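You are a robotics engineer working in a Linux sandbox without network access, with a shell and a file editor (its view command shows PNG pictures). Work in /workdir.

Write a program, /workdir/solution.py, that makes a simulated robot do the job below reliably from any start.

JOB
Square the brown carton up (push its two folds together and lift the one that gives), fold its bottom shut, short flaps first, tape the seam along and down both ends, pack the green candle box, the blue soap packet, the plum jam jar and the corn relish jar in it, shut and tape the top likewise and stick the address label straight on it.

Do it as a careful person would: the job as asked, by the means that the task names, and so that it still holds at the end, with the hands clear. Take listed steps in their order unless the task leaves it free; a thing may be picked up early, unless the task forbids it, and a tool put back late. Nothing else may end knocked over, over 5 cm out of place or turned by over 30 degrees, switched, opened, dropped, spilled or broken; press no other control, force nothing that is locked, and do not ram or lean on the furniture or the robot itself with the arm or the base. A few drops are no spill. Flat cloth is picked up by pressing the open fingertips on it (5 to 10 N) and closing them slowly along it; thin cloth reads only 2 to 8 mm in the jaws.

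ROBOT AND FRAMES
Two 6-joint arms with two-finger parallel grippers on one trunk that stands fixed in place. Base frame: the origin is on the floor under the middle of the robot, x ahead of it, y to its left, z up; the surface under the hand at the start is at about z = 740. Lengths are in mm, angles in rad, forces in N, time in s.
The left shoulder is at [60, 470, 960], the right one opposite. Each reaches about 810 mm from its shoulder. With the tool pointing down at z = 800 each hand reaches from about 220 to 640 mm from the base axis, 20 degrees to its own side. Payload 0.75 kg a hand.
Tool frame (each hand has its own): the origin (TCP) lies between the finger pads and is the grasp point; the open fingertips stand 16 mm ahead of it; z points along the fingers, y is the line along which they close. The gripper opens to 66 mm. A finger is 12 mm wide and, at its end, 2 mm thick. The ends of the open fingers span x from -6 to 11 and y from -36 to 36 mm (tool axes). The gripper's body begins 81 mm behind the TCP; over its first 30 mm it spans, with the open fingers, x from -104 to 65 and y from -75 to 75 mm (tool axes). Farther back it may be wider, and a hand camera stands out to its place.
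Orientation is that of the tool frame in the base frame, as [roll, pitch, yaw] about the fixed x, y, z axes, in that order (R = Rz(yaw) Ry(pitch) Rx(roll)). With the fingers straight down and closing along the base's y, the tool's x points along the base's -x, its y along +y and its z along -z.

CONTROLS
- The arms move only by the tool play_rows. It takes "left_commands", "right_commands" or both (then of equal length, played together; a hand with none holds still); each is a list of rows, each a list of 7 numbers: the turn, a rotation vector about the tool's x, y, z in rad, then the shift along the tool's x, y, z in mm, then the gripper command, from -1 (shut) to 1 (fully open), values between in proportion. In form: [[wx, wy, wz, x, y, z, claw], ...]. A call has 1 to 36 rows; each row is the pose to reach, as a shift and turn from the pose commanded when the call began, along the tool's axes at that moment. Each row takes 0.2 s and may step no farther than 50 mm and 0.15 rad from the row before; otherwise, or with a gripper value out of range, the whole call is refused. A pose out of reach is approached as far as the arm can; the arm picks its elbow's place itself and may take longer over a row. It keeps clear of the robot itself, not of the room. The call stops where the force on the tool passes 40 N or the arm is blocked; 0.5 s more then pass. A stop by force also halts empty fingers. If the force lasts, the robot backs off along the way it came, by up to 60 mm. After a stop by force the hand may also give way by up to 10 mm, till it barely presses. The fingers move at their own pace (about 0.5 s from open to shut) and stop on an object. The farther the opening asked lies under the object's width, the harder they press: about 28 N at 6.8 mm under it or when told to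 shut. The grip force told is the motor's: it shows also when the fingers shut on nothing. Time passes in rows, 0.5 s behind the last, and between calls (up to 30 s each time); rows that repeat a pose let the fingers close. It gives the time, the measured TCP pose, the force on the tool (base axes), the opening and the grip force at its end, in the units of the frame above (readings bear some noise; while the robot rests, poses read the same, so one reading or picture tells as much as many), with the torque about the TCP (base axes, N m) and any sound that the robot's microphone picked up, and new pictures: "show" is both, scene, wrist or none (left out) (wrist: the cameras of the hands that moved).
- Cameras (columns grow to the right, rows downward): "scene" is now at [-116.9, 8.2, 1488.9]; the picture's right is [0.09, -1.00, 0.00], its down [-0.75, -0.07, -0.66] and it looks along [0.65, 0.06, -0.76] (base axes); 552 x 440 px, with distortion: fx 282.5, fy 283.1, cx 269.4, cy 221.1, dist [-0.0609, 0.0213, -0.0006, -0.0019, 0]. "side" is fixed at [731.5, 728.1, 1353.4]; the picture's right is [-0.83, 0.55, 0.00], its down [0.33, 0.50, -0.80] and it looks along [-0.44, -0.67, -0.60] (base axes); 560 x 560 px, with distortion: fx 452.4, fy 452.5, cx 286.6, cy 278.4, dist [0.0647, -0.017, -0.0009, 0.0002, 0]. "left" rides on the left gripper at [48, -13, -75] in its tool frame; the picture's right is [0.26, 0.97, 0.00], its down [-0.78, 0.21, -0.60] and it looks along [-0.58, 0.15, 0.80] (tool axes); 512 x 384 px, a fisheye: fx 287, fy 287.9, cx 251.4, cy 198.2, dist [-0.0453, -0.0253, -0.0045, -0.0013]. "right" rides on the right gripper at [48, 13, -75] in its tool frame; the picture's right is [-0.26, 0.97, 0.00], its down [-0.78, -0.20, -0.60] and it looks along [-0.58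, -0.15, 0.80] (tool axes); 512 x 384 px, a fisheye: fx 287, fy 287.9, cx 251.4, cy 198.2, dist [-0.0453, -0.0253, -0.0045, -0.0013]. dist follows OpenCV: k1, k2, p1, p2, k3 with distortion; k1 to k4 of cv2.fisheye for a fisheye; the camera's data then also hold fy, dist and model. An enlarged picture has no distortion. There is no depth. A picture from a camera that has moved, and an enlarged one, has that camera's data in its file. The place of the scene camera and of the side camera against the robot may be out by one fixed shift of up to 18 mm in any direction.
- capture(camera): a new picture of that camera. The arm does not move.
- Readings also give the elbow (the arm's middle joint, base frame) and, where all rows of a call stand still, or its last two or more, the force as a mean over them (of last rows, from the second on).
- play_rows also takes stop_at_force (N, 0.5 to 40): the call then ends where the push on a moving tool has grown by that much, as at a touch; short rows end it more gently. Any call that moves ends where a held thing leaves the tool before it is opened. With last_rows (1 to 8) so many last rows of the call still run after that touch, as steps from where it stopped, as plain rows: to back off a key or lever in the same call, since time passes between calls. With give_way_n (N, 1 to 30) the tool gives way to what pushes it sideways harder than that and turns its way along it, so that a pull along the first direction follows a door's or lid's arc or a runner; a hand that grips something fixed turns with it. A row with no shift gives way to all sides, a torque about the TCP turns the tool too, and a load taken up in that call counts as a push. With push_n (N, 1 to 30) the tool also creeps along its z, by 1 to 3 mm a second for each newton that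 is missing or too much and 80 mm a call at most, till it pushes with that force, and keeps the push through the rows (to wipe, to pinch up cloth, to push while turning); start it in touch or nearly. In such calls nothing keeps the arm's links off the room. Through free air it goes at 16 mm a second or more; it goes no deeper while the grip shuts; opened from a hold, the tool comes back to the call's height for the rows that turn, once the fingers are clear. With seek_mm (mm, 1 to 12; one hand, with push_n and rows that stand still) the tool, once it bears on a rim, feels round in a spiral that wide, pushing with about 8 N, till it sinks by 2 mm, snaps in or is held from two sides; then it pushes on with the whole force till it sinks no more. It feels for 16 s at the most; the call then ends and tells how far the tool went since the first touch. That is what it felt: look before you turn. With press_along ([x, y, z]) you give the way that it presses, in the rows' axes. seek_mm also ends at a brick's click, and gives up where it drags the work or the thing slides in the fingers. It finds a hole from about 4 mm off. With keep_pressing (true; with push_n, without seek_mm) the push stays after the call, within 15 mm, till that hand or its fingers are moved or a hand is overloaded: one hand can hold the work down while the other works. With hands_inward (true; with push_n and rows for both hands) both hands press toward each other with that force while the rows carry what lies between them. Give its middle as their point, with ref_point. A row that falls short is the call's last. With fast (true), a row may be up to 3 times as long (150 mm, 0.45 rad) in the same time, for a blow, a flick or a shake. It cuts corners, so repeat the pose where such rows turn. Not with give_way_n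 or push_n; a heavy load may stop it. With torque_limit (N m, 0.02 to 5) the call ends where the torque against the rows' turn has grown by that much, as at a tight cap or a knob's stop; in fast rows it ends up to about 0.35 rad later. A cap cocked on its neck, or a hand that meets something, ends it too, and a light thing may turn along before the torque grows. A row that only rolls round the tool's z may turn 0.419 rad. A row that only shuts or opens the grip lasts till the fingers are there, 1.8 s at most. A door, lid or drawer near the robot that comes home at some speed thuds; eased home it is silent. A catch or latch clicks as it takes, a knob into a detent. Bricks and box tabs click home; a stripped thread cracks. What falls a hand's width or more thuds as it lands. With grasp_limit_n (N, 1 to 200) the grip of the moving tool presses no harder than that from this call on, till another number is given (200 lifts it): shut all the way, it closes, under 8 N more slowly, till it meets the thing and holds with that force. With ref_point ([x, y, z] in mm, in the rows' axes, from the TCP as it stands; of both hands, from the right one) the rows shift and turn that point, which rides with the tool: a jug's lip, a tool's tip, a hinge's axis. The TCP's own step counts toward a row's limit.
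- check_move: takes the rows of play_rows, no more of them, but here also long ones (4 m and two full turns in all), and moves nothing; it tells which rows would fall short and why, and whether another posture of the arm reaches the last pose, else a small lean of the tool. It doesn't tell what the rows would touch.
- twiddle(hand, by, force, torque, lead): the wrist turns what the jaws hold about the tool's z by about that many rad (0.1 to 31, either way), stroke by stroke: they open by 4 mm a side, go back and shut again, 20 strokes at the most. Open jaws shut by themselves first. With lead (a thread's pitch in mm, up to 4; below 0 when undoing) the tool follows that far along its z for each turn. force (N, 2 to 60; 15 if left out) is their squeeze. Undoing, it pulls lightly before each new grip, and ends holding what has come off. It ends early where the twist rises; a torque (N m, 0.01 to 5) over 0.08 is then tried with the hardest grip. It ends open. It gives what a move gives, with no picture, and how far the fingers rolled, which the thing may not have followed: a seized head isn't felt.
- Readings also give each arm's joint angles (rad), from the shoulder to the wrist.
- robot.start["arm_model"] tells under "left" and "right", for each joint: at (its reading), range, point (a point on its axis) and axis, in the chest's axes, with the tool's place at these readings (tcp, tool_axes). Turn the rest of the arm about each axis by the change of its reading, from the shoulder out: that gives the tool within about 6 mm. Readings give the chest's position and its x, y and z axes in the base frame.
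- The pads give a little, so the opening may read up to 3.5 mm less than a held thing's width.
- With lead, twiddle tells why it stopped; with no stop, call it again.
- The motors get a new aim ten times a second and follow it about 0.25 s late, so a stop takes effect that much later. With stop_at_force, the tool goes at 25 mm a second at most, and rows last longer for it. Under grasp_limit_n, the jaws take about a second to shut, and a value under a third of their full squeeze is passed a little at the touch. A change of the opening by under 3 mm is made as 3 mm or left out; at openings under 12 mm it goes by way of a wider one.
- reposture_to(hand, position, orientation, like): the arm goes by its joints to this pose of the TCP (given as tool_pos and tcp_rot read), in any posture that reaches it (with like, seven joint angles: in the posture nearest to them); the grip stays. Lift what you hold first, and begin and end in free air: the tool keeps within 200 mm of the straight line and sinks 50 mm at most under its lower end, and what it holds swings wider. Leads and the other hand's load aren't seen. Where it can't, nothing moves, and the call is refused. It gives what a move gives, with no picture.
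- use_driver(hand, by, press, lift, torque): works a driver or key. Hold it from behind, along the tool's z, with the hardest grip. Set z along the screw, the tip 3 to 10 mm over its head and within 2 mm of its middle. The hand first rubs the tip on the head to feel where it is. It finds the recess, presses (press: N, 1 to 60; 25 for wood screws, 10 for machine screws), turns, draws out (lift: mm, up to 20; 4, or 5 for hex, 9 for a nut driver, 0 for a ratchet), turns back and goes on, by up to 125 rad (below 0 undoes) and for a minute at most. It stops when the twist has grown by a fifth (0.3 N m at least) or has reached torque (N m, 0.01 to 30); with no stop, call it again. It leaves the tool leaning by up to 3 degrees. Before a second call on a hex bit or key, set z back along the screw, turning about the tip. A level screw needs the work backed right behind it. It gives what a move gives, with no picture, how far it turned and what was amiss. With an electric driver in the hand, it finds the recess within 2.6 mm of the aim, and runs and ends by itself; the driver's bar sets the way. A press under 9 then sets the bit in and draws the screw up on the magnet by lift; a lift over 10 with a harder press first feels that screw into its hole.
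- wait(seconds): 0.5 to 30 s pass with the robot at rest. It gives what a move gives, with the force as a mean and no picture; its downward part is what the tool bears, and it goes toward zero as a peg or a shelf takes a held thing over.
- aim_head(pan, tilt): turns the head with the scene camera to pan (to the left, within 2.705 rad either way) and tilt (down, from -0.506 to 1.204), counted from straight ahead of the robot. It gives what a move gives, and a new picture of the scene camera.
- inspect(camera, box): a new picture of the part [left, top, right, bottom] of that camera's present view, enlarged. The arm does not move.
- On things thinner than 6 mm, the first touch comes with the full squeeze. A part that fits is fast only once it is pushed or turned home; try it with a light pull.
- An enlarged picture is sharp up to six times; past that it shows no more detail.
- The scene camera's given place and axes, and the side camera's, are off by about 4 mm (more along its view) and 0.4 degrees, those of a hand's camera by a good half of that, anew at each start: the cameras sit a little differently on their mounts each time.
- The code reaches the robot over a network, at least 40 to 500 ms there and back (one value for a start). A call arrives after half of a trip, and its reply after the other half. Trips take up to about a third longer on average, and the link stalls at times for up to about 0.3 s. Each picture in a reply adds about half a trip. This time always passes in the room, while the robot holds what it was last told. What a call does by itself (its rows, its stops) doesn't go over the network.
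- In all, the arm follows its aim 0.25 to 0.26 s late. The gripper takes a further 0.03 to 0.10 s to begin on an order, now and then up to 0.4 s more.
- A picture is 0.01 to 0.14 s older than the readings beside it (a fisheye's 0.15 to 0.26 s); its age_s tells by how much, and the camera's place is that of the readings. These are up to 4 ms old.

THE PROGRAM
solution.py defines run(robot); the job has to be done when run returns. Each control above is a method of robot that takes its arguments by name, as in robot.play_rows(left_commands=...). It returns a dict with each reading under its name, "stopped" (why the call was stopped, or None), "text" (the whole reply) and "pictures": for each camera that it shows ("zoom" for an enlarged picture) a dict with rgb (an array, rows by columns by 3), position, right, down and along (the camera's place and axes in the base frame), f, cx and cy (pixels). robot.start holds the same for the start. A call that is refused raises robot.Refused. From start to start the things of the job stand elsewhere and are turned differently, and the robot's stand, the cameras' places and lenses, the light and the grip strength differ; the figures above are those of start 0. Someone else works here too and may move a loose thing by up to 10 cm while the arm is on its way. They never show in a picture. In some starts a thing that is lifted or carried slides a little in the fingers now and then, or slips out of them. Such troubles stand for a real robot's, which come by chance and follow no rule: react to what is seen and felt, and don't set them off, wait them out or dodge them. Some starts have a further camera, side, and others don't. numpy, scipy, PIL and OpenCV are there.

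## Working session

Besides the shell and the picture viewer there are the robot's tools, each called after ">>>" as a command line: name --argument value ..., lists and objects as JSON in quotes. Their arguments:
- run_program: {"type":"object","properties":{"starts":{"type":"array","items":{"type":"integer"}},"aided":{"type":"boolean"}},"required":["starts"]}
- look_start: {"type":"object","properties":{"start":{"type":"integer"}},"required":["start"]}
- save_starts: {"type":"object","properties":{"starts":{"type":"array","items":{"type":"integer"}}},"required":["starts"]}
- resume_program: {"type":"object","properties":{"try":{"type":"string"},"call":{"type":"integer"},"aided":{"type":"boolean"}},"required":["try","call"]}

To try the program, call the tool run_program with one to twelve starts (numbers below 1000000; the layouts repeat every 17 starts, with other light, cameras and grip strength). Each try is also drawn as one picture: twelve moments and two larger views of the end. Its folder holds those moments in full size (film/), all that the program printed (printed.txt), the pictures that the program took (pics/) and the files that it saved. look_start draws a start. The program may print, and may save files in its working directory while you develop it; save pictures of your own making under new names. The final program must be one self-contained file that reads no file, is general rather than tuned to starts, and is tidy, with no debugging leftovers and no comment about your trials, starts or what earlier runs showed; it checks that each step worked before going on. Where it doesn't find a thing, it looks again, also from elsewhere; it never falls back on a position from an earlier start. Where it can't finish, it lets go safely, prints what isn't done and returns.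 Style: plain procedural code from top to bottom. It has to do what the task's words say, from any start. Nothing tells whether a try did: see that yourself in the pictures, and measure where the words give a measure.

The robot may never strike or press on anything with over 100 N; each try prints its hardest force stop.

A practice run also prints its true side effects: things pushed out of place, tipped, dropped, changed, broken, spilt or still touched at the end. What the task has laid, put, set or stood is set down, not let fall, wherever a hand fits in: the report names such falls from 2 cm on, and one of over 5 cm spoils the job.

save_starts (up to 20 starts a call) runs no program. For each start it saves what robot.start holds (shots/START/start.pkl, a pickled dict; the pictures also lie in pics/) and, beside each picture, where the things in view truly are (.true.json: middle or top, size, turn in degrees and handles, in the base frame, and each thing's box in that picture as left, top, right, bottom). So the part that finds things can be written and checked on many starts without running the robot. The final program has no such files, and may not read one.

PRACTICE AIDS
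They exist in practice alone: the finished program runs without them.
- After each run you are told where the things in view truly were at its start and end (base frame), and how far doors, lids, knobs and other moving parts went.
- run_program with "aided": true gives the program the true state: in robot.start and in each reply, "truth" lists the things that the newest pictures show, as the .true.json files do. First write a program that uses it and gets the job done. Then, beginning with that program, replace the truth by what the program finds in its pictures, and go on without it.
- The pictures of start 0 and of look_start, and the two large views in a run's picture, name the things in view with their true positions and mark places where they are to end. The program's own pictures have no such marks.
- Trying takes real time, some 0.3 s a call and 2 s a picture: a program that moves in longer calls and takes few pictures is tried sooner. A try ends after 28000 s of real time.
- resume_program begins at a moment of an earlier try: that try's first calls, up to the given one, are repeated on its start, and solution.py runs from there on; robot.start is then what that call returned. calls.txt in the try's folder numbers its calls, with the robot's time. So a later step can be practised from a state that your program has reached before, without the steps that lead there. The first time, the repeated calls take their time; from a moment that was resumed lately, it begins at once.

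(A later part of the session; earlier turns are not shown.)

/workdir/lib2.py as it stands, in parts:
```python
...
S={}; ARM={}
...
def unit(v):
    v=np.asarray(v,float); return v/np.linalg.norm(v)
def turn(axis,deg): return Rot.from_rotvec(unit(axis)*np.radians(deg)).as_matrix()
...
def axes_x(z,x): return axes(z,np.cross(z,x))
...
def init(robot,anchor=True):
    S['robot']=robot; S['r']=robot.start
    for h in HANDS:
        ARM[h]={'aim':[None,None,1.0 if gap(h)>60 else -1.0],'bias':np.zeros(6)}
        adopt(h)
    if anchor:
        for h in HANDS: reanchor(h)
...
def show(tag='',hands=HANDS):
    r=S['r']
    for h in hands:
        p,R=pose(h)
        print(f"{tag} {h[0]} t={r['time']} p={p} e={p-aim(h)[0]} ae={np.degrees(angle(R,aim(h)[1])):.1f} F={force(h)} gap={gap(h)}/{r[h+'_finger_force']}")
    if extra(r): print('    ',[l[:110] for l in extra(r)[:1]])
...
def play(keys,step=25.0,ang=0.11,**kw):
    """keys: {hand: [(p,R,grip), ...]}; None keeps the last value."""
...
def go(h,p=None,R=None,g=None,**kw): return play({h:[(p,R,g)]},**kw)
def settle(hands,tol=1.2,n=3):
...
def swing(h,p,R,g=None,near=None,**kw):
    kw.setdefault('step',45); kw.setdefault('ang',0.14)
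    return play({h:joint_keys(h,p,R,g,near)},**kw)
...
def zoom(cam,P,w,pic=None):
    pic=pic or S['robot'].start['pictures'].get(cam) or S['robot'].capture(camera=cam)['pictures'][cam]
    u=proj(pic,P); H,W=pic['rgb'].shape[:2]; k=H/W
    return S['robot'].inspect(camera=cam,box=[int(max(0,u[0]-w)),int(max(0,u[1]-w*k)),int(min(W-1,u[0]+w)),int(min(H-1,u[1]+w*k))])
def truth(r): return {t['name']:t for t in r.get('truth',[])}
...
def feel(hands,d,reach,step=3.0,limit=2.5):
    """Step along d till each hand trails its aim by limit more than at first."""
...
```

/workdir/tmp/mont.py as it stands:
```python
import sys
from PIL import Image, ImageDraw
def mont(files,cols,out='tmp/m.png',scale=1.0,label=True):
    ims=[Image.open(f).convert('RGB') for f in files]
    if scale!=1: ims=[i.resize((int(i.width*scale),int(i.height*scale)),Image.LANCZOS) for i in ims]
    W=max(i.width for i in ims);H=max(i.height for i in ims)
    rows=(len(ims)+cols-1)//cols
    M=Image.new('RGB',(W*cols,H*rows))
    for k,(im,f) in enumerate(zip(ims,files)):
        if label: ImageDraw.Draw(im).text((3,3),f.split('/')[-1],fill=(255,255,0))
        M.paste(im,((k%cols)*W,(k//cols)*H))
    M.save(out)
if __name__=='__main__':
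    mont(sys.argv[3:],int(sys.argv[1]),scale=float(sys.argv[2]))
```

>>> run_program --starts '[3]' --aided true

```text
start 3: the program ran to its end; ended at 30 s after 28 calls; force stops 0; side effects: farm carton left is still touched; picture: runs/015_start3/film.png
truly, at the start (base frame, mm): brown carton middle [415.0, 5.0, 742.0], turned -90.0 degrees; green candle box middle [415.0, 325.0, 760.0], turned 98.0 degrees; brown carton inside top [370.0, 5.0, 828.0], turned -90.0 degrees; blue soap packet middle [410.0, 198.0, 755.0], turned -4.0 degrees; plum jam jar middle [311.0, 368.0, 773.0], turned 159.0 degrees; corn relish jar middle [305.0, 205.0, 773.0], turned -90.0 degrees; address label middle [495.0, -400.0, 815.0], turned -90.0 degrees; red tape gun middle [550.0, 306.0, 769.0], turned -82.0 degrees; brown carton front bottom flap middle [321.0, 5.0, 742.0], turned to 0.0 degrees (shut 90.0, open 0.0); brown carton left bottom flap middle [325.0, 40.0, 749.0], turned to 0.0 degrees (shut 90.0, open 0.0); brown carton back bottom flap middle [321.0, -165.0, 752.0], turned to 0.0 degrees (shut 90.0, open 0.0); brown carton left wall middle [415.0, 40.0, 749.0], turned to 2.0 degrees (shut 90.0, open 0.0); brown carton back wall middle [415.0, -165.0, 752.0], turned to 178.0 degrees (shut 90.0, open 0.0); brown carton left top flap middle [505.0, 40.0, 749.0], turned to 0.0 degrees (shut 90.0, open 0.0); brown carton front top flap middle [509.0, 5.0, 742.0], turned to 0.0 degrees (shut 90.0, open 0.0); brown carton back top flap middle [509.0, -165.0, 752.0], turned to 0.0 degrees (shut 90.0, open 0.0)
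truly, at the end (base frame, mm): brown carton middle [414.0, -202.0, 742.0], turned -91.0 degrees; green candle box middle [415.0, 325.0, 760.0], turned 98.0 degrees; brown carton inside top [369.0, -201.0, 829.0], turned -91.0 degrees; blue soap packet middle [410.0, 198.0, 755.0], turned -4.0 degrees; plum jam jar middle [311.0, 368.0, 773.0], turned 159.0 degrees; corn relish jar middle [305.0, 205.0, 773.0], turned -90.0 degrees; address label middle [495.0, -400.0, 815.0], turned -90.0 degrees; brown carton left wall middle [416.0, -96.0, 827.0], turned to 78.8 degrees (shut 90.0, open 0.0); brown carton left bottom flap middle [326.0, -95.0, 827.0], turned to 0.0 degrees (shut 90.0, open 0.0); brown carton right wall middle [412.0, -340.0, 827.0], turned to 78.8 degrees (shut 90.0, open 0.0); brown carton left top flap middle [506.0, -98.0, 827.0], turned to 0.0 degrees (shut 90.0, open 0.0); brown carton right bottom flap middle [322.0, -338.0, 827.0], turned to -0.0 degrees (shut 90.0, open 0.0); brown carton front bottom flap middle [320.0, -200.0, 742.0], turned to 0.2 degrees (shut 90.0, open 0.0); brown carton right top flap middle [501.0, -341.0, 827.0], turned to 1.0 degrees (shut 90.0, open 0.0); brown carton front top flap middle [508.0, -203.0, 742.0], turned to 0.4 degrees (shut 90.0, open 0.0); brown carton back wall middle [413.0, -234.0, 912.0], turned to 101.2 degrees (shut 90.0, open 0.0)
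truly, parts that move: brown carton front bottom flap turns from 90 (shut) to 0 (open) degrees: 0 at the start, 0 to 0.2 on the way, 0.2 at the end; brown carton left bottom flap turns from 90 (shut) to 0 (open) degrees: 0 at the start, 0 to 0 on the way, 0 at the end; brown carton back bottom flap turns from 90 (shut) to 0 (open) degrees: 0 at the start, 0 to 0 on the way, 0 at the end; brown carton left wall turns from 90 (shut) to 0 (open) degrees: 2 at the start, 2 to 106.1 on the way, 78.8 at the end; brown carton back wall turns from 90 (shut) to 0 (open) degrees: 178 at the start, 73.9 to 178 on the way, 101.2 at the end; brown carton left top flap turns from 90 (shut) to 0 (open) degrees: 0 at the start, 0 to 0 on the way, 0 at the end; brown carton front top flap turns from 90 (shut) to 0 (open) degrees: 0 at the start, 0 to 0.4 on the way, 0.4 at the end; brown carton back top flap turns from 90 (shut) to 0 (open) degrees: 0 at the start, 0 to 0 on the way, 0 at the end
40.0, 748.0]  bbf=0 btf=0 bw=172 fbf=0 lbf=0 ltf=0 lw=8 rtf=-0
th=25 l t=15.1 p=[405.1 123.2 758.3] e=[ 5.1  8.7 -0.6] ae=0.8 F=[-4.5 12.1  0.6] gap=0.0/18.6
th=25 r t=15.1 p=[ 401.4 -299.6  828.8] e=[ 1.4 -9.2  0.9] ae=0.6 F=[-0.9 -7.2 -2. ] gap=0.0/16.8
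 TRUTH c=[418.0, -12.0, 742.0] yaw=-90.0 tilt=0 z=[740.0, 744.0]  bbf=0 bw=154 fbf=0 lbf=0 ltf=0 lw=26 rtf=-0 rw=26
th=45 l t=17.0 p=[403.5  87.9 758.3] e=[ 3.5  5.5 -0.9] ae=0.6 F=[-4.3  7.8  0.7] gap=0.0/18.4
th=45 r t=17.0 p=[ 400.5 -299.1  878.9] e=[ 0.5 -6.9  2.7] ae=0.3 F=[-0.9 -3.2 -1.9] gap=0.0/17.4
 TRUTH c=[417.0, -48.0, 742.0] yaw=-90.0 tilt=0 z=[740.0, 745.0]  bbf=0 btf=0 bw=133 fbf=0 lbf=0 ltf=0 lw=47 rtf=-0 rw=47
th=70 l t=19.4 p=[403.   24.8 758.9] e=[3.  3.2 0.5] ae=0.7 F=[-3.5  5.9  0.8] gap=0.0/18.2
th=70 r t=19.4 p=[ 401.7 -298.9  918.4] e=[ 1.7 -6.7  2.6] ae=0.5 F=[ 1.2 -1.3 -2.4] gap=0.0/17.4
 TRUTH c=[418.0, -114.0, 744.0] yaw=-89.0 tilt=1 z=[740.0, 748.0]  bbf=0 bw=106 fbf=0 lbf=0 ltf=0 lw=74 rbf=-0 rtf=-0 rw=74
th=90 l t=21.3 p=[402.3 -33.9 758.4] e=[2.3 1.8 0.8] ae=0.9 F=[-4.6  6.1  1.7] gap=0.0/18.5
th=90 r t=21.3 p=[ 400.7 -299.6  927.5] e=[ 0.7 -7.4  1.5] ae=0.7 F=[-0.6 -1.2 -3.3] gap=0.0/17.1
 TRUTH c=[416.0, -173.0, 745.0] yaw=-89.0 tilt=1 z=[741.0, 749.0]  bbf=0 btf=0 bw=86 fbf=0 lbf=0 ltf=0 lw=94 rtf=-0 rw=94
th=98 l t=23.1 p=[408.1 -54.5 758.1] e=[8.1 4.6 0.8] ae=1.1 F=[-5.5 11.2  3.1] gap=0.0/18.0
th=98 r t=23.1 p=[ 400.3 -301.1  922.6] e=[ 0.3 -8.9 -1.8] ae=1.0 F=[-0.3 -4.1  3.2] gap=0.0/16.9
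 TRUTH c=[417.0, -208.0, 746.0] yaw=-92.0 tilt=2 z=[740.0, 752.0]  bbf=0 btf=0 bw=74 fbf=0 ftf=0 lbf=0 ltf=0 lw=106 rtf=-0
back r t=24.8 p=[ 398.  -327.9  928. ] e=[-2.  -5.7  0.6] ae=0.4 F=[3.9 1.1 0. ] gap=0.0/16.9
 TRUTH c=[414.0, -202.0, 742.0] yaw=-91.0 tilt=0 z=[740.0, 743.0]  bbf=0 bw=87 fbf=0 lbf=0 ltf=0 lw=93 rbf=-0 rtf=-0 rw=93
back r t=26.5 p=[ 396.9 -356.2  930.3] e=[-3.1 -4.  -0.1] ae=0.5 F=[ 5.8  0.8 -0.6] gap=0.0/16.7
 TRUTH c=[414.0, -202.0, 742.0] yaw=-91.0 tilt=0 z=[740.0, 744.0]  bbf=0 btf=0 bw=100 fbf=0 lbf=0 ltf=0 lw=80 rtf=0 rw=80
back r t=28.1 p=[ 396.2 -385.4  933.5] e=[-3.8 -3.2  0.1] ae=0.4 F=[ 4.6  0.  -0.7] gap=0.0/17.8
 TRUTH c=[414.0, -202.0, 742.0] yaw=-91.0 tilt=0 z=[740.0, 744.0]  bbf=0 bw=101 fbf=0 ftf=0 lbf=0 ltf=0 lw=79 rtf=1 rw=79
back r t=29.8 p=[ 397.1 -415.8  936.5] e=[-2.9 -3.6  0.1] ae=0.5 F=[-0.1  0.9 -2.1] gap=0.0/17.4
 TRUTH c=[414.0, -202.0, 742.0] yaw=-91.0 tilt=0 z=[740.0, 744.0]  bbf=0 bw=101 fbf=0 ftf=0 lbf=0 ltf=0 lw=79 rtf=1 rw=79
```

View /workdir/runs/015_start3/film.png

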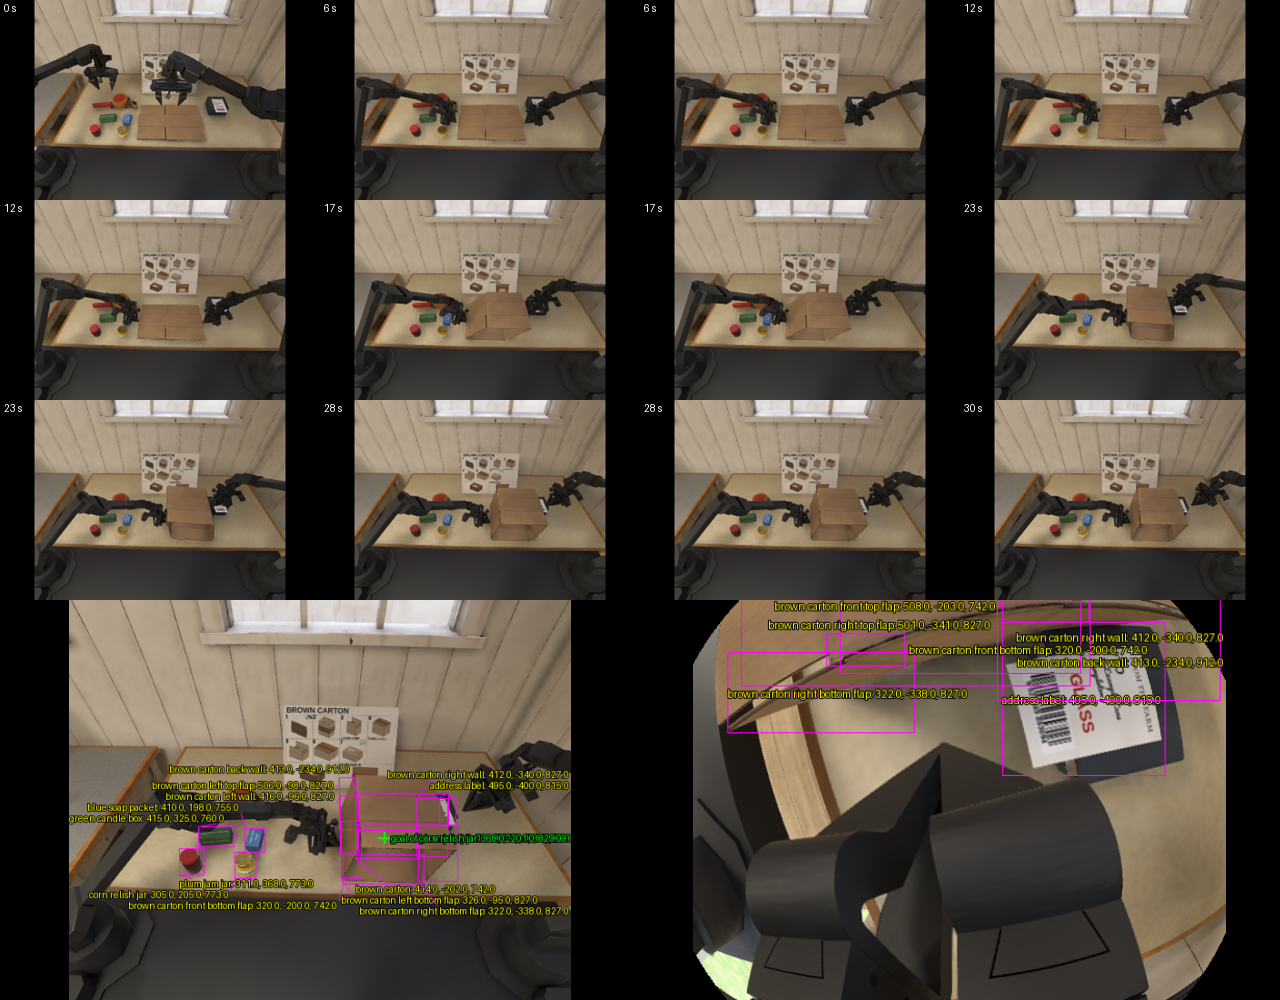

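```bash
cd /workdir && head -30 runs/015_start3/printed.txt; cat runs/015_start3/calls.txt | tr '\n' ';'
```

```text
above l t=6.5 p=[399.5 152.6 760.6] e=[-0.5  0.4 -0.1] ae=0.4 F=[-3.   0.9  1.3] gap=0.0/18.2
above r t=6.5 p=[ 400.7 -311.8  761.3] e=[0.7 0.4 0.6] ae=0.5 F=[ 3.5  1.2 -3.1] gap=0.0/17.6
   feel left [399.8 151.2 758.2] 0.6 [-2.6  2.3  1.9]
   feel right [ 399.6 -312.3  758.2] -0.1 [0.1 0.3 1.5]
   feel left [400.8 150.2 758.1] 3.5 [-6.2  5.3  5.9]
   feel right [ 398.9 -312.4  756.3] 1.0 [-5.2 -2.3  5.2]
   feel right [ 399.6 -312.3  756.3] 4.0 [-9.4 -5.7 14.5]
[400.  126.  747.4] [ 400.  -286.   745.7]
pre l t=9.9 p=[399.3 150.9 758.2] e=[-0.7 -1.3  0.5] ae=0.1 F=[ 0.  -0.5 -3.2] gap=0.0/18.2
pre r t=9.9 p=[ 396.6 -312.5  762.1] e=[-3.4 -0.3  0.2] ae=0.5 F=[ 3.9  1.3 -2.8] gap=0.0/17.2
d=14 l t=11.6 p=[406.  138.6 758.1] e=[ 6.  10.4  0.4] ae=1.1 F=[-5.8 16.7  5.6] gap=0.0/18.3
d=14 r t=11.6 p=[ 402.2 -300.   760.9] e=[  2.2 -11.8  -1. ] ae=0.9 F=[ -3.4 -14.    3.8] gap=0.0/17.4
th=10 l t=13.2 p=[406.5 137.2 758.3] e=[ 6.5 10.7  0.1] ae=0.9 F=[-3.  11.7  3.6] gap=0.0/18.6
th=10 r t=13.2 p=[ 399.8 -299.7  784. ] e=[ -0.2 -10.6  -1.5] ae=0.7 F=[ 2.5 -8.5 -3.6] gap=0.0/17.3
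 TRUTH c=[419.0, 3.0, 744.0] yaw=-91.0 tilt=1 z=[740.0, 748.0]  bbf=0 btf=0 bw=172 fbf=0 lbf=0 ltf=0 lw=8 rtf=-0
th=25 l t=15.1 p=[405.1 123.2 758.3] e=[ 5.1  8.7 -0.6] ae=0.8 F=[-4.5 12.1  0.6] gap=0.0/18.6
th=25 r t=15.1 p=[ 401.4 -299.6  828.8] e=[ 1.4 -9.2  0.9] ae=0.6 F=[-0.9 -7.2 -2. ] gap=0.0/16.8
 TRUTH c=[418.0, -12.0, 742.0] yaw=-90.0 tilt=0 z=[740.0, 744.0]  bbf=0 bw=154 fbf=0 lbf=0 ltf=0 lw=26 rtf=-0 rw=26
th=45 l t=17.0 p=[403.5  87.9 758.3] e=[ 3.5  5.5 -0.9] ae=0.6 F=[-4.3  7.8  0.7] gap=0.0/18.4
th=45 r t=17.0 p=[ 400.5 -299.1  878.9] e=[ 0.5 -6.9  2.7] ae=0.3 F=[-0.9 -3.2 -1.9] gap=0.0/17.4
 TRUTH c=[417.0, -48.0, 742.0] yaw=-90.0 tilt=0 z=[740.0, 745.0]  bbf=0 btf=0 bw=133 fbf=0 lbf=0 ltf=0 lw=47 rtf=-0 rw=47
th=70 l t=19.4 p=[403.   24.8 758.9] e=[3.  3.2 0.5] ae=0.7 F=[-3.5  5.9  0.8] gap=0.0/18.2
th=70 r t=19.4 p=[ 401.7 -298.9  918.4] e=[ 1.7 -6.7  2.6] ae=0.5 F=[ 1.2 -1.3 -2.4] gap=0.0/17.4
 TRUTH c=[418.0, -114.0, 744.0] yaw=-89.0 tilt=1 z=[740.0, 748.0]  bbf=0 bw=106 fbf=0 lbf=0 ltf=0 lw=74 rbf=-0 rtf=-0 rw=74
th=90 l t=21.3 p=[402.3 -33.9 758.4] e=[2.3 1.8 0.8] ae=0.9 F=[-4.6  6.1  1.7] gap=0.0/18.5
th=90 r t=21.3 p=[ 400.7 -299.6  927.5] e=[ 0.7 -7.4  1.5] ae=0.7 F=[-0.6 -1.2 -3.3] gap=0.0/17.1
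 TRUTH c=[416.0, -173.0, 745.0] yaw=-89.0 tilt=1 z=[741.0, 749.0]  bbf=0 btf=0 bw=86 fbf=0 lbf=0 ltf=0 lw=94 rtf=-0 rw=94
th=98 l t=23.1 p=[408.1 -54.5 758.1] e=[8.1 4.6 0.8] ae=1.1 F=[-5.5 11.2  3.1] gap=0.0/18.0
th=98 r t=23.1 p=[ 400.3 -301.1  922.6] e=[ 0.3 -8.9 -1.8] ae=1.0 F=[-0.3 -4.1  3.2] gap=0.0/16.9
 TRUTH c=[417.0, -208.0, 746.0] yaw=-92.0 tilt=2 z=[740.0, 752.0]  bbf=0 btf=0 bw=74 fbf=0 ftf=0 lbf=0 ltf=0 lw=106 rtf=-0
1 4.8 s play_rows;2 5.7 s play_rows;3 6.5 s play_rows;4 7.4 s play_rows;5 8.2 s play_rows;6 9.1 s play_rows;7 9.9 s play_rows;8 11.6 s play_rows;9 13.2 s play_rows;10 13.4 s inspect;11 15.1 s play_rows;12 15.2 s inspect;13 17.0 s play_rows;14 17.1 s inspect;15 19.4 s play_rows;16 19.6 s inspect;17 21.3 s play_rows;18 21.4 s inspect;19 23.1 s play_rows;20 23.2 s inspect;21 24.8 s play_rows;22 24.9 s inspect;23 26.5 s play_rows;24 26.6 s inspect;25 28.1 s play_rows;26 28.3 s inspect;27 29.8 s play_rows;28 29.9 s inspect;
```

```bash
cd /workdir
for r in runs/00[2-9]* runs/010*; do echo $r $(ls $r/pics/*.png | xargs -n1 basename | tr '\n' ' '); done
```

```text
runs/002_start5 000_left.png 000_right.png 000_scene.png 000_side.png 001_zoom.png 002_zoom.png 003_zoom.png 004_zoom.png 005_zoom.png 006_zoom.png
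runs/003_start5 000_left.png 000_right.png 000_scene.png 000_side.png 001_zoom.png 002_zoom.png 003_zoom.png 004_zoom.png 005_left.png 006_left.png 007_left.png 009_left.png 011_left.png
runs/004_start5 000_left.png 000_right.png 000_scene.png 000_side.png 001_left.png 002_zoom.png 003_left.png 004_zoom.png 005_left.png 007_zoom.png 008_left.png 009_zoom.png 010_left.png 012_zoom.png 013_left.png 014_zoom.png
runs/005_start3 000_left.png 000_right.png 000_scene.png 000_side.png 004_zoom.png 007_zoom.png 010_zoom.png 012_zoom.png
runs/006_start3 000_left.png 000_right.png 000_scene.png 000_side.png 021_zoom.png
runs/007_start3 000_left.png 000_right.png 000_scene.png 000_side.png 004_zoom.png 007_zoom.png 010_zoom.png 012_zoom.png
runs/008_start3 000_left.png 000_right.png 000_scene.png 000_side.png 008_zoom.png 011_zoom.png 013_zoom.png 015_zoom.png
runs/009_start3 000_left.png 000_right.png 000_scene.png 000_side.png
runs/010_start11 000_left.png 000_right.png 000_scene.png 000_side.png 052_scene.png
runs/010_start5 000_left.png 000_right.png 000_scene.png 000_side.png 051_scene.png
```

```bash
cd /workdir && python3 tmp/mont.py 3 1.0 runs/003_start5/pics/00[1-4]_zoom.png runs/003_start5/pics/00[5679]_left.png runs/003_start5/pics/011_left.png
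```

```text
(no output)
```

View /workdir/tmp/m.png

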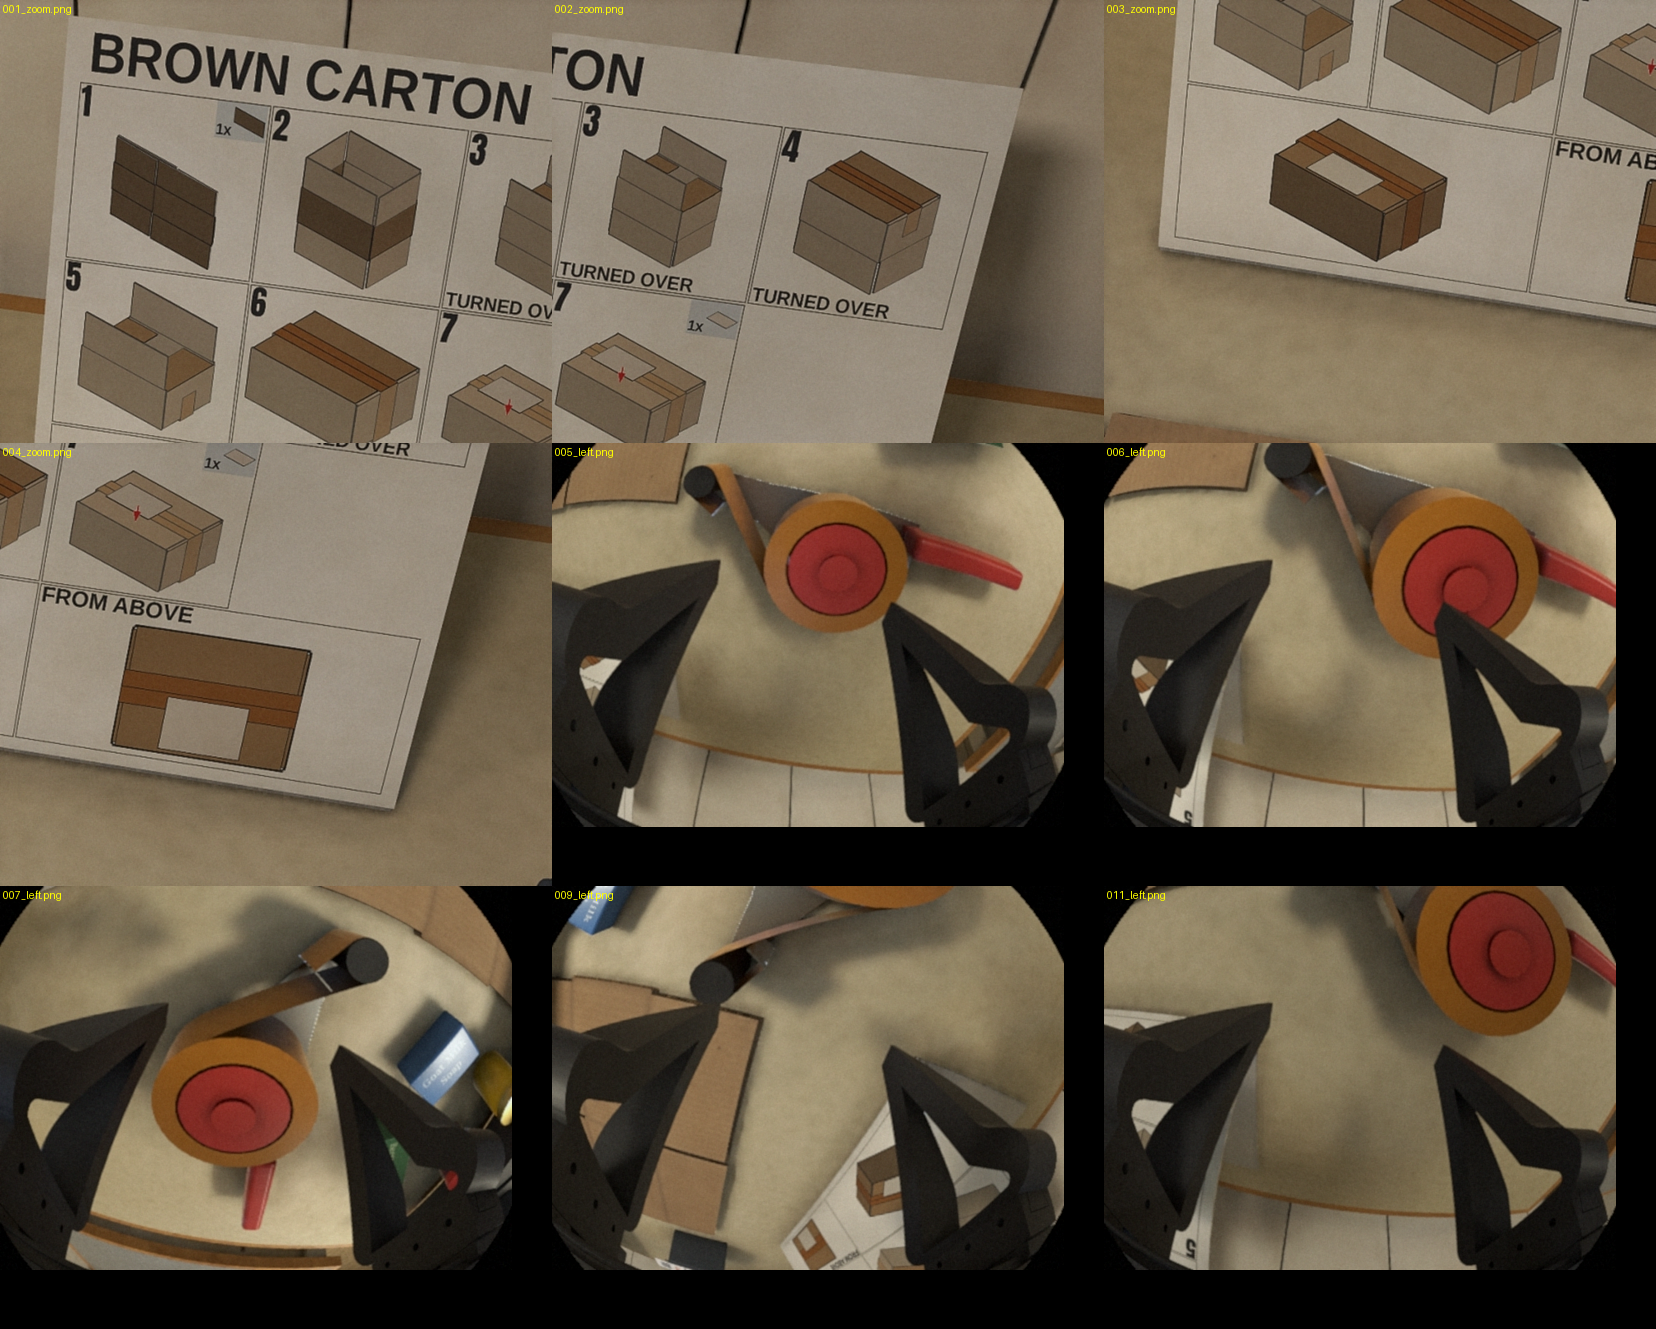

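```bash
cd /workdir && cat >> lib2.py <<'EOF'
def thing(r,name,tag=''):
    t=truth(r).get(name)
    print(tag,name,None if t is None else {k:t[k] for k in ('centre','yaw','tilt','foot_top_z','handles') if k in t})
    return t
EOF
cat lib2.py > solution.py; cat >> solution.py <<'EOF'
def run(robot):
    init(robot,anchor=False); T=truth(robot.start)
    g=T['red tape gun']; c=np.array(g['centre']); yaw=np.radians(g['yaw'])
    gx=np.array([np.cos(yaw),np.sin(yaw),0]); gy=np.cross(Z,gx)
    H=c-62*gx-17*gy
    R=axes_x(-Z,-gx)
    h='left'
    swing(h,H+Z*120,R,1); settle([h]); show('above',[h])
    robot.capture(camera='left')
    go(h,H+Z*40); settle([h]); 
    go(h,H-Z*4,step=15,show='wrist'); show('down',[h])
    play({h:[(None,None,-1),(None,),(None,)]},show='wrist'); show('shut',[h])
    thing(zoom('side',c,120),'red tape gun')
    for dz in (15,40,80):
        go(h,H+Z*dz,step=10,show='wrist'); show(f'up {dz}',[h]); print(S['r']['left_wrist_torque'])
        thing(zoom('side',c+Z*dz,130),'red tape gun')
    go(h,H-Z*2,step=10); go(h,g=1); go(h,H+Z*100)
    thing(zoom('side',c,120),'red tape gun')
EOF
```

```text
(no output)
```

>>> run_program --starts '[3]' --aided true

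```text
start 3: the program ran to its end; ended at 23 s after 19 calls; force stops 0; side effects: none; picture: runs/016_start3/film.png
truly, at the start (base frame, mm): brown carton middle [415.0, 5.0, 742.0], turned -90.0 degrees; green candle box middle [415.0, 325.0, 760.0], turned 98.0 degrees; brown carton inside top [370.0, 5.0, 828.0], turned -90.0 degrees; blue soap packet middle [410.0, 198.0, 755.0], turned -4.0 degrees; plum jam jar middle [311.0, 368.0, 773.0], turned 159.0 degrees; corn relish jar middle [305.0, 205.0, 773.0], turned -90.0 degrees; address label middle [495.0, -400.0, 815.0], turned -90.0 degrees; red tape gun middle [550.0, 306.0, 769.0], turned -82.0 degrees; brown carton front bottom flap middle [321.0, 5.0, 742.0], turned to 0.0 degrees (shut 90.0, open 0.0); brown carton left bottom flap middle [325.0, 40.0, 749.0], turned to 0.0 degrees (shut 90.0, open 0.0); brown carton back bottom flap middle [321.0, -165.0, 752.0], turned to 0.0 degrees (shut 90.0, open 0.0); brown carton left wall middle [415.0, 40.0, 749.0], turned to 2.0 degrees (shut 90.0, open 0.0); brown carton back wall middle [415.0, -165.0, 752.0], turned to 178.0 degrees (shut 90.0, open 0.0); brown carton left top flap middle [505.0, 40.0, 749.0], turned to 0.0 degrees (shut 90.0, open 0.0); brown carton front top flap middle [509.0, 5.0, 742.0], turned to 0.0 degrees (shut 90.0, open 0.0); brown carton back top flap middle [509.0, -165.0, 752.0], turned to 0.0 degrees (shut 90.0, open 0.0)
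truly, at the end (base frame, mm): brown carton middle [415.0, 5.0, 742.0], turned -90.0 degrees; green candle box middle [415.0, 325.0, 760.0], turned 98.0 degrees; brown carton inside top [370.0, 5.0, 828.0], turned -90.0 degrees; blue soap packet middle [410.0, 198.0, 755.0], turned -4.0 degrees; plum jam jar middle [311.0, 368.0, 773.0], turned 159.0 degrees; corn relish jar middle [305.0, 205.0, 773.0], turned -90.0 degrees; address label middle [495.0, -400.0, 815.0], turned -90.0 degrees; red tape gun middle [545.0, 306.0, 769.0], turned -86.0 degrees; brown carton front bottom flap middle [321.0, 5.0, 742.0], turned to 0.0 degrees (shut 90.0, open 0.0); brown carton left bottom flap middle [325.0, 40.0, 749.0], turned to 0.0 degrees (shut 90.0, open 0.0); brown carton back bottom flap middle [321.0, -165.0, 752.0], turned to 0.0 degrees (shut 90.0, open 0.0); brown carton left top flap middle [505.0, 40.0, 749.0], turned to 0.0 degrees (shut 90.0, open 0.0); brown carton left wall middle [415.0, 40.0, 749.0], turned to 2.0 degrees (shut 90.0, open 0.0); brown carton back wall middle [415.0, -165.0, 752.0], turned to 178.0 degrees (shut 90.0, open 0.0); brown carton front top flap middle [509.0, 5.0, 742.0], turned to 0.0 degrees (shut 90.0, open 0.0); brown carton back top flap middle [509.0, -165.0, 752.0], turned to 0.0 degrees (shut 90.0, open 0.0)
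truly, parts that move: brown carton front bottom flap turns from 90 (shut) to 0 (open) degrees: 0 at the start, 0 to 0 on the way, 0 at the end; brown carton left bottom flap turns from 90 (shut) to 0 (open) degrees: 0 at the start, 0 to 0 on the way, 0 at the end; brown carton back bottom flap turns from 90 (shut) to 0 (open) degrees: 0 at the start, 0 to 0 on the way, 0 at the end; brown carton left wall turns from 90 (shut) to 0 (open) degrees: 2 at the start, 2 to 2 on the way, 2 at the end; brown carton back wall turns from 90 (shut) to 0 (open) degrees: 178 at the start, 178 to 178 on the way, 178 at the end; brown carton left top flap turns from 90 (shut) to 0 (open) degrees: 0 at the start, 0 to 0 on the way, 0 at the end; brown carton front top flap turns from 90 (shut) to 0 (open) degrees: 0 at the start, 0 to 0 on the way, 0 at the end; brown carton back top flap turns from 90 (shut) to 0 (open) degrees: 0 at the start, 0 to 0 on the way, 0 at the end
above l t=7.8 p=[525.  365.4 888. ] e=[ 0.5  0.4 -1. ] ae=0.3 F=[ 6.  -1.6 -0.1] gap=65.9/0.0
down l t=10.7 p=[524.6 365.3 765.9] e=[0.1 0.3 0.9] ae=0.3 F=[1.2 0.5 1.8] gap=65.9/0.1
shut l t=12.4 p=[523.9 365.5 763.6] e=[-0.6  0.5 -1.4] ae=0.4 F=[ 2.3 -1.5  5.9] gap=22.2/23.9
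 red tape gun {'centre': [550.0, 306.0, 769.0], 'yaw': -82.0, 'tilt': 0, 'foot_top_z': [740.0, 798.0], 'handles': [[520.0, 396.0, 769.0]]}
up 15 l t=13.7 p=[521.7 366.9 780.3] e=[-2.8  1.9 -3.7] ae=0.8 F=[-1.4 -1.1 -6.1] gap=21.8/23.7
[0.11, 0.03, 0.07]
 red tape gun {'centre': [544.0, 305.0, 780.0], 'yaw': -85.0, 'tilt': 4, 'foot_top_z': [739.0, 821.0], 'handles': [[519.0, 396.0, 787.0]]}
up 40 l t=15.2 p=[521.6 367.  804.4] e=[-2.9  2.  -4.6] ae=0.8 F=[-0.7 -0.7 -5.5] gap=21.8/24.1
[0.04, 0.06, -0.01]
 red tape gun {'centre': [544.0, 305.0, 796.0], 'yaw': -85.0, 'tilt': 11, 'foot_top_z': [737.0, 855.0], 'handles': [[520.0, 395.0, 815.0]]}
up 80 l t=17.0 p=[522.8 366.8 843.4] e=[-1.7  1.8 -5.6] ae=0.9 F=[-0.2  0.7 -5.5] gap=21.8/24.4
[0.09, 0.02, 0.03]
 red tape gun {'centre': [545.0, 306.0, 822.0], 'yaw': -85.0, 'tilt': 23, 'foot_top_z': [736.0, 909.0], 'handles': [[521.0, 390.0, 858.0]]}
 red tape gun {'centre': [545.0, 306.0, 769.0], 'yaw': -86.0, 'tilt': 0, 'foot_top_z': [740.0, 798.0], 'handles': [[521.0, 398.0, 769.0]]}
```

```bash
cd /workdir && python3 tmp/mont.py 4 0.8 $(ls runs/016_start3/pics/*.png | grep -v 000_)
```

```text
(no output)
```

View /workdir/tmp/m.png

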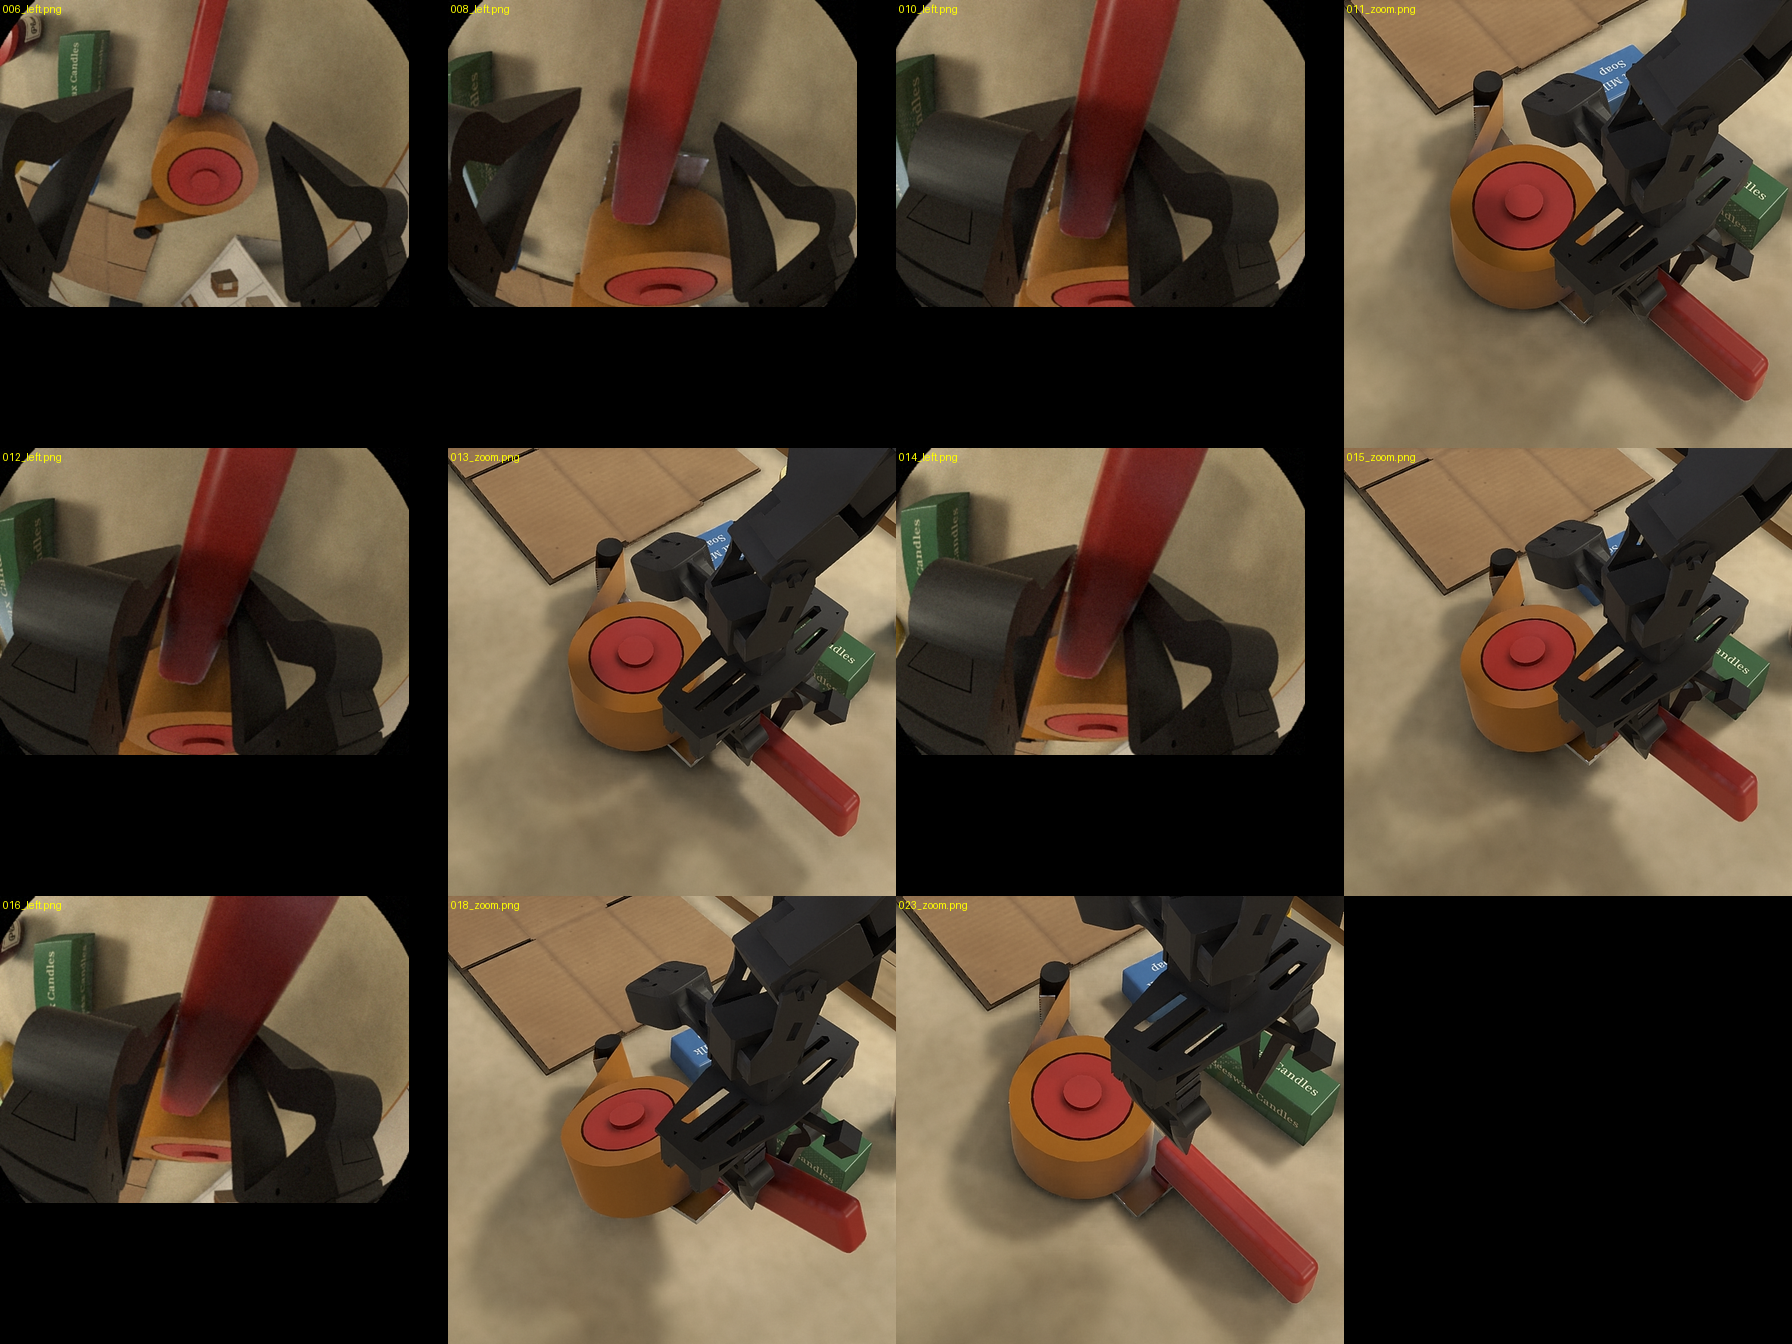

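```bash
cd /workdir
cat lib2.py > solution.py; cat >> solution.py <<'EOF'
def run(robot):
    init(robot,anchor=False); T=truth(robot.start)
    g=T['red tape gun']; c=np.array(g['centre']); yaw=np.radians(g['yaw'])
    gx=np.array([np.cos(yaw),np.sin(yaw),0]); gy=np.cross(Z,gx)
    h='left'
    camdir=np.array([-0.58,0.15,0.80]); cam=np.array([48,-13,-75.])
    for P,zz,ya in ((c+125*gx-10*gy,150,-X),(c+125*gx-60*gy,150,-X),(c+20*gx,260,-X)):
        R=turn(Y,36)@axes_x(-Z,ya)
        R=turn(np.cross(R@camdir,-Z),np.degrees(np.arccos(unit(R@camdir)@-Z)))@R
        swing(h,P+Z*zz-R@cam,R,1); settle([h]); robot.wait(seconds=0.5)
        pic=robot.capture(camera='left')['pictures']['left']
        print(pic['position'],pic['along'])
        zoom('left',c+130*gx-10*gy,80,pic)
EOF
```

```text
(no output)
```

>>> run_program --starts '[3]' --aided true

```text
start 3: the program crashed; ended at 0 s after 0 calls; force stops 0; side effects: none; picture: runs/017_start3/film.png
truly, at the start (base frame, mm): brown carton middle [415.0, 5.0, 742.0], turned -90.0 degrees; green candle box middle [415.0, 325.0, 760.0], turned 98.0 degrees; brown carton inside top [370.0, 5.0, 828.0], turned -90.0 degrees; blue soap packet middle [410.0, 198.0, 755.0], turned -4.0 degrees; plum jam jar middle [311.0, 368.0, 773.0], turned 159.0 degrees; corn relish jar middle [305.0, 205.0, 773.0], turned -90.0 degrees; address label middle [495.0, -400.0, 815.0], turned -90.0 degrees; red tape gun middle [550.0, 306.0, 769.0], turned -82.0 degrees; brown carton front bottom flap middle [321.0, 5.0, 742.0], turned to 0.0 degrees (shut 90.0, open 0.0); brown carton left bottom flap middle [325.0, 40.0, 749.0], turned to 0.0 degrees (shut 90.0, open 0.0); brown carton back bottom flap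 middle [321.0, -165.0, 752.0], turned to 0.0 degrees (shut 90.0, open 0.0); brown carton left wall middle [415.0, 40.0, 749.0], turned to 2.0 degrees (shut 90.0, open 0.0); brown carton back wall middle [415.0, -165.0, 752.0], turned to 178.0 degrees (shut 90.0, open 0.0); brown carton left top flap middle [505.0, 40.0, 749.0], turned to 0.0 degrees (shut 90.0, open 0.0); brown carton front top flap middle [509.0, 5.0, 742.0], turned to 0.0 degrees (shut 90.0, open 0.0); brown carton back top flap middle [509.0, -165.0, 752.0], turned to 0.0 degrees (shut 90.0, open 0.0)
truly, at the end (base frame, mm): brown carton middle [415.0, 5.0, 742.0], turned -90.0 degrees; green candle box middle [415.0, 325.0, 760.0], turned 98.0 degrees; brown carton inside top [370.0, 5.0, 828.0], turned -90.0 degrees; blue soap packet middle [410.0, 198.0, 755.0], turned -4.0 degrees; plum jam jar middle [311.0, 368.0, 773.0], turned 159.0 degrees; corn relish jar middle [305.0, 205.0, 773.0], turned -90.0 degrees; address label middle [495.0, -400.0, 815.0], turned -90.0 degrees; red tape gun middle [550.0, 306.0, 769.0], turned -82.0 degrees; brown carton front bottom flap middle [321.0, 5.0, 742.0], turned to 0.0 degrees (shut 90.0, open 0.0); brown carton left bottom flap middle [325.0, 40.0, 749.0], turned to 0.0 degrees (shut 90.0, open 0.0); brown carton back bottom flap middle [321.0, -165.0, 752.0], turned to 0.0 degrees (shut 90.0, open 0.0); brown carton left wall middle [415.0, 40.0, 749.0], turned to 2.0 degrees (shut 90.0, open 0.0); brown carton back wall middle [415.0, -165.0, 752.0], turned to 178.0 degrees (shut 90.0, open 0.0); brown carton left top flap middle [505.0, 40.0, 749.0], turned to 0.0 degrees (shut 90.0, open 0.0); brown carton front top flap middle [509.0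, 5.0, 742.0], turned to 0.0 degrees (shut 90.0, open 0.0); brown carton back top flap middle [509.0, -165.0, 752.0], turned to 0.0 degrees (shut 90.0, open 0.0)
truly, parts that move: brown carton front bottom flap turns from 90 (shut) to 0 (open) degrees: 0 at the start, 0 to 0 on the way, 0 at the end; brown carton left bottom flap turns from 90 (shut) to 0 (open) degrees: 0 at the start, 0 to 0 on the way, 0 at the end; brown carton back bottom flap turns from 90 (shut) to 0 (open) degrees: 0 at the start, 0 to 0 on the way, 0 at the end; brown carton left wall turns from 90 (shut) to 0 (open) degrees: 2 at the start, 2 to 2 on the way, 2 at the end; brown carton back wall turns from 90 (shut) to 0 (open) degrees: 178 at the start, 178 to 178 on the way, 178 at the end; brown carton left top flap turns from 90 (shut) to 0 (open) degrees: 0 at the start, 0 to 0 on the way, 0 at the end; brown carton front top flap turns from 90 (shut) to 0 (open) degrees: 0 at the start, 0 to 0 on the way, 0 at the end; brown carton back top flap turns from 90 (shut) to 0 (open) degrees: 0 at the start, 0 to 0 on the way, 0 at the end
Traceback (most recent call last):
  File "solution.py", line 185, in run
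    swing(h,P+Z*zz-R@cam,R,1); settle([h]); robot.wait(seconds=0.5)
    ~~~~~^^^^^^^^^^^^^^^^^^^^
  File "solution.py", line 141, in swing
    return play({h:joint_keys(h,p,R,g,near)},**kw)
                   ~~~~~~~~~~^^^^^^^^^^^^^^
  File "solution.py", line 136, in joint_keys
    if q1 is None: raise Trouble(f'no ik {h} {p} {R}')
                   ^^^^^^^^^^^^^^^^^^^^^^^^^^^^^^^^^^^
<run_path>.Trouble: no ik left [552.3 180.3 829.2] [[-0.8  0.  -0.6]
 [ 0.1  1.  -0.1]
 [ 0.6 -0.2 -0.8]]
```

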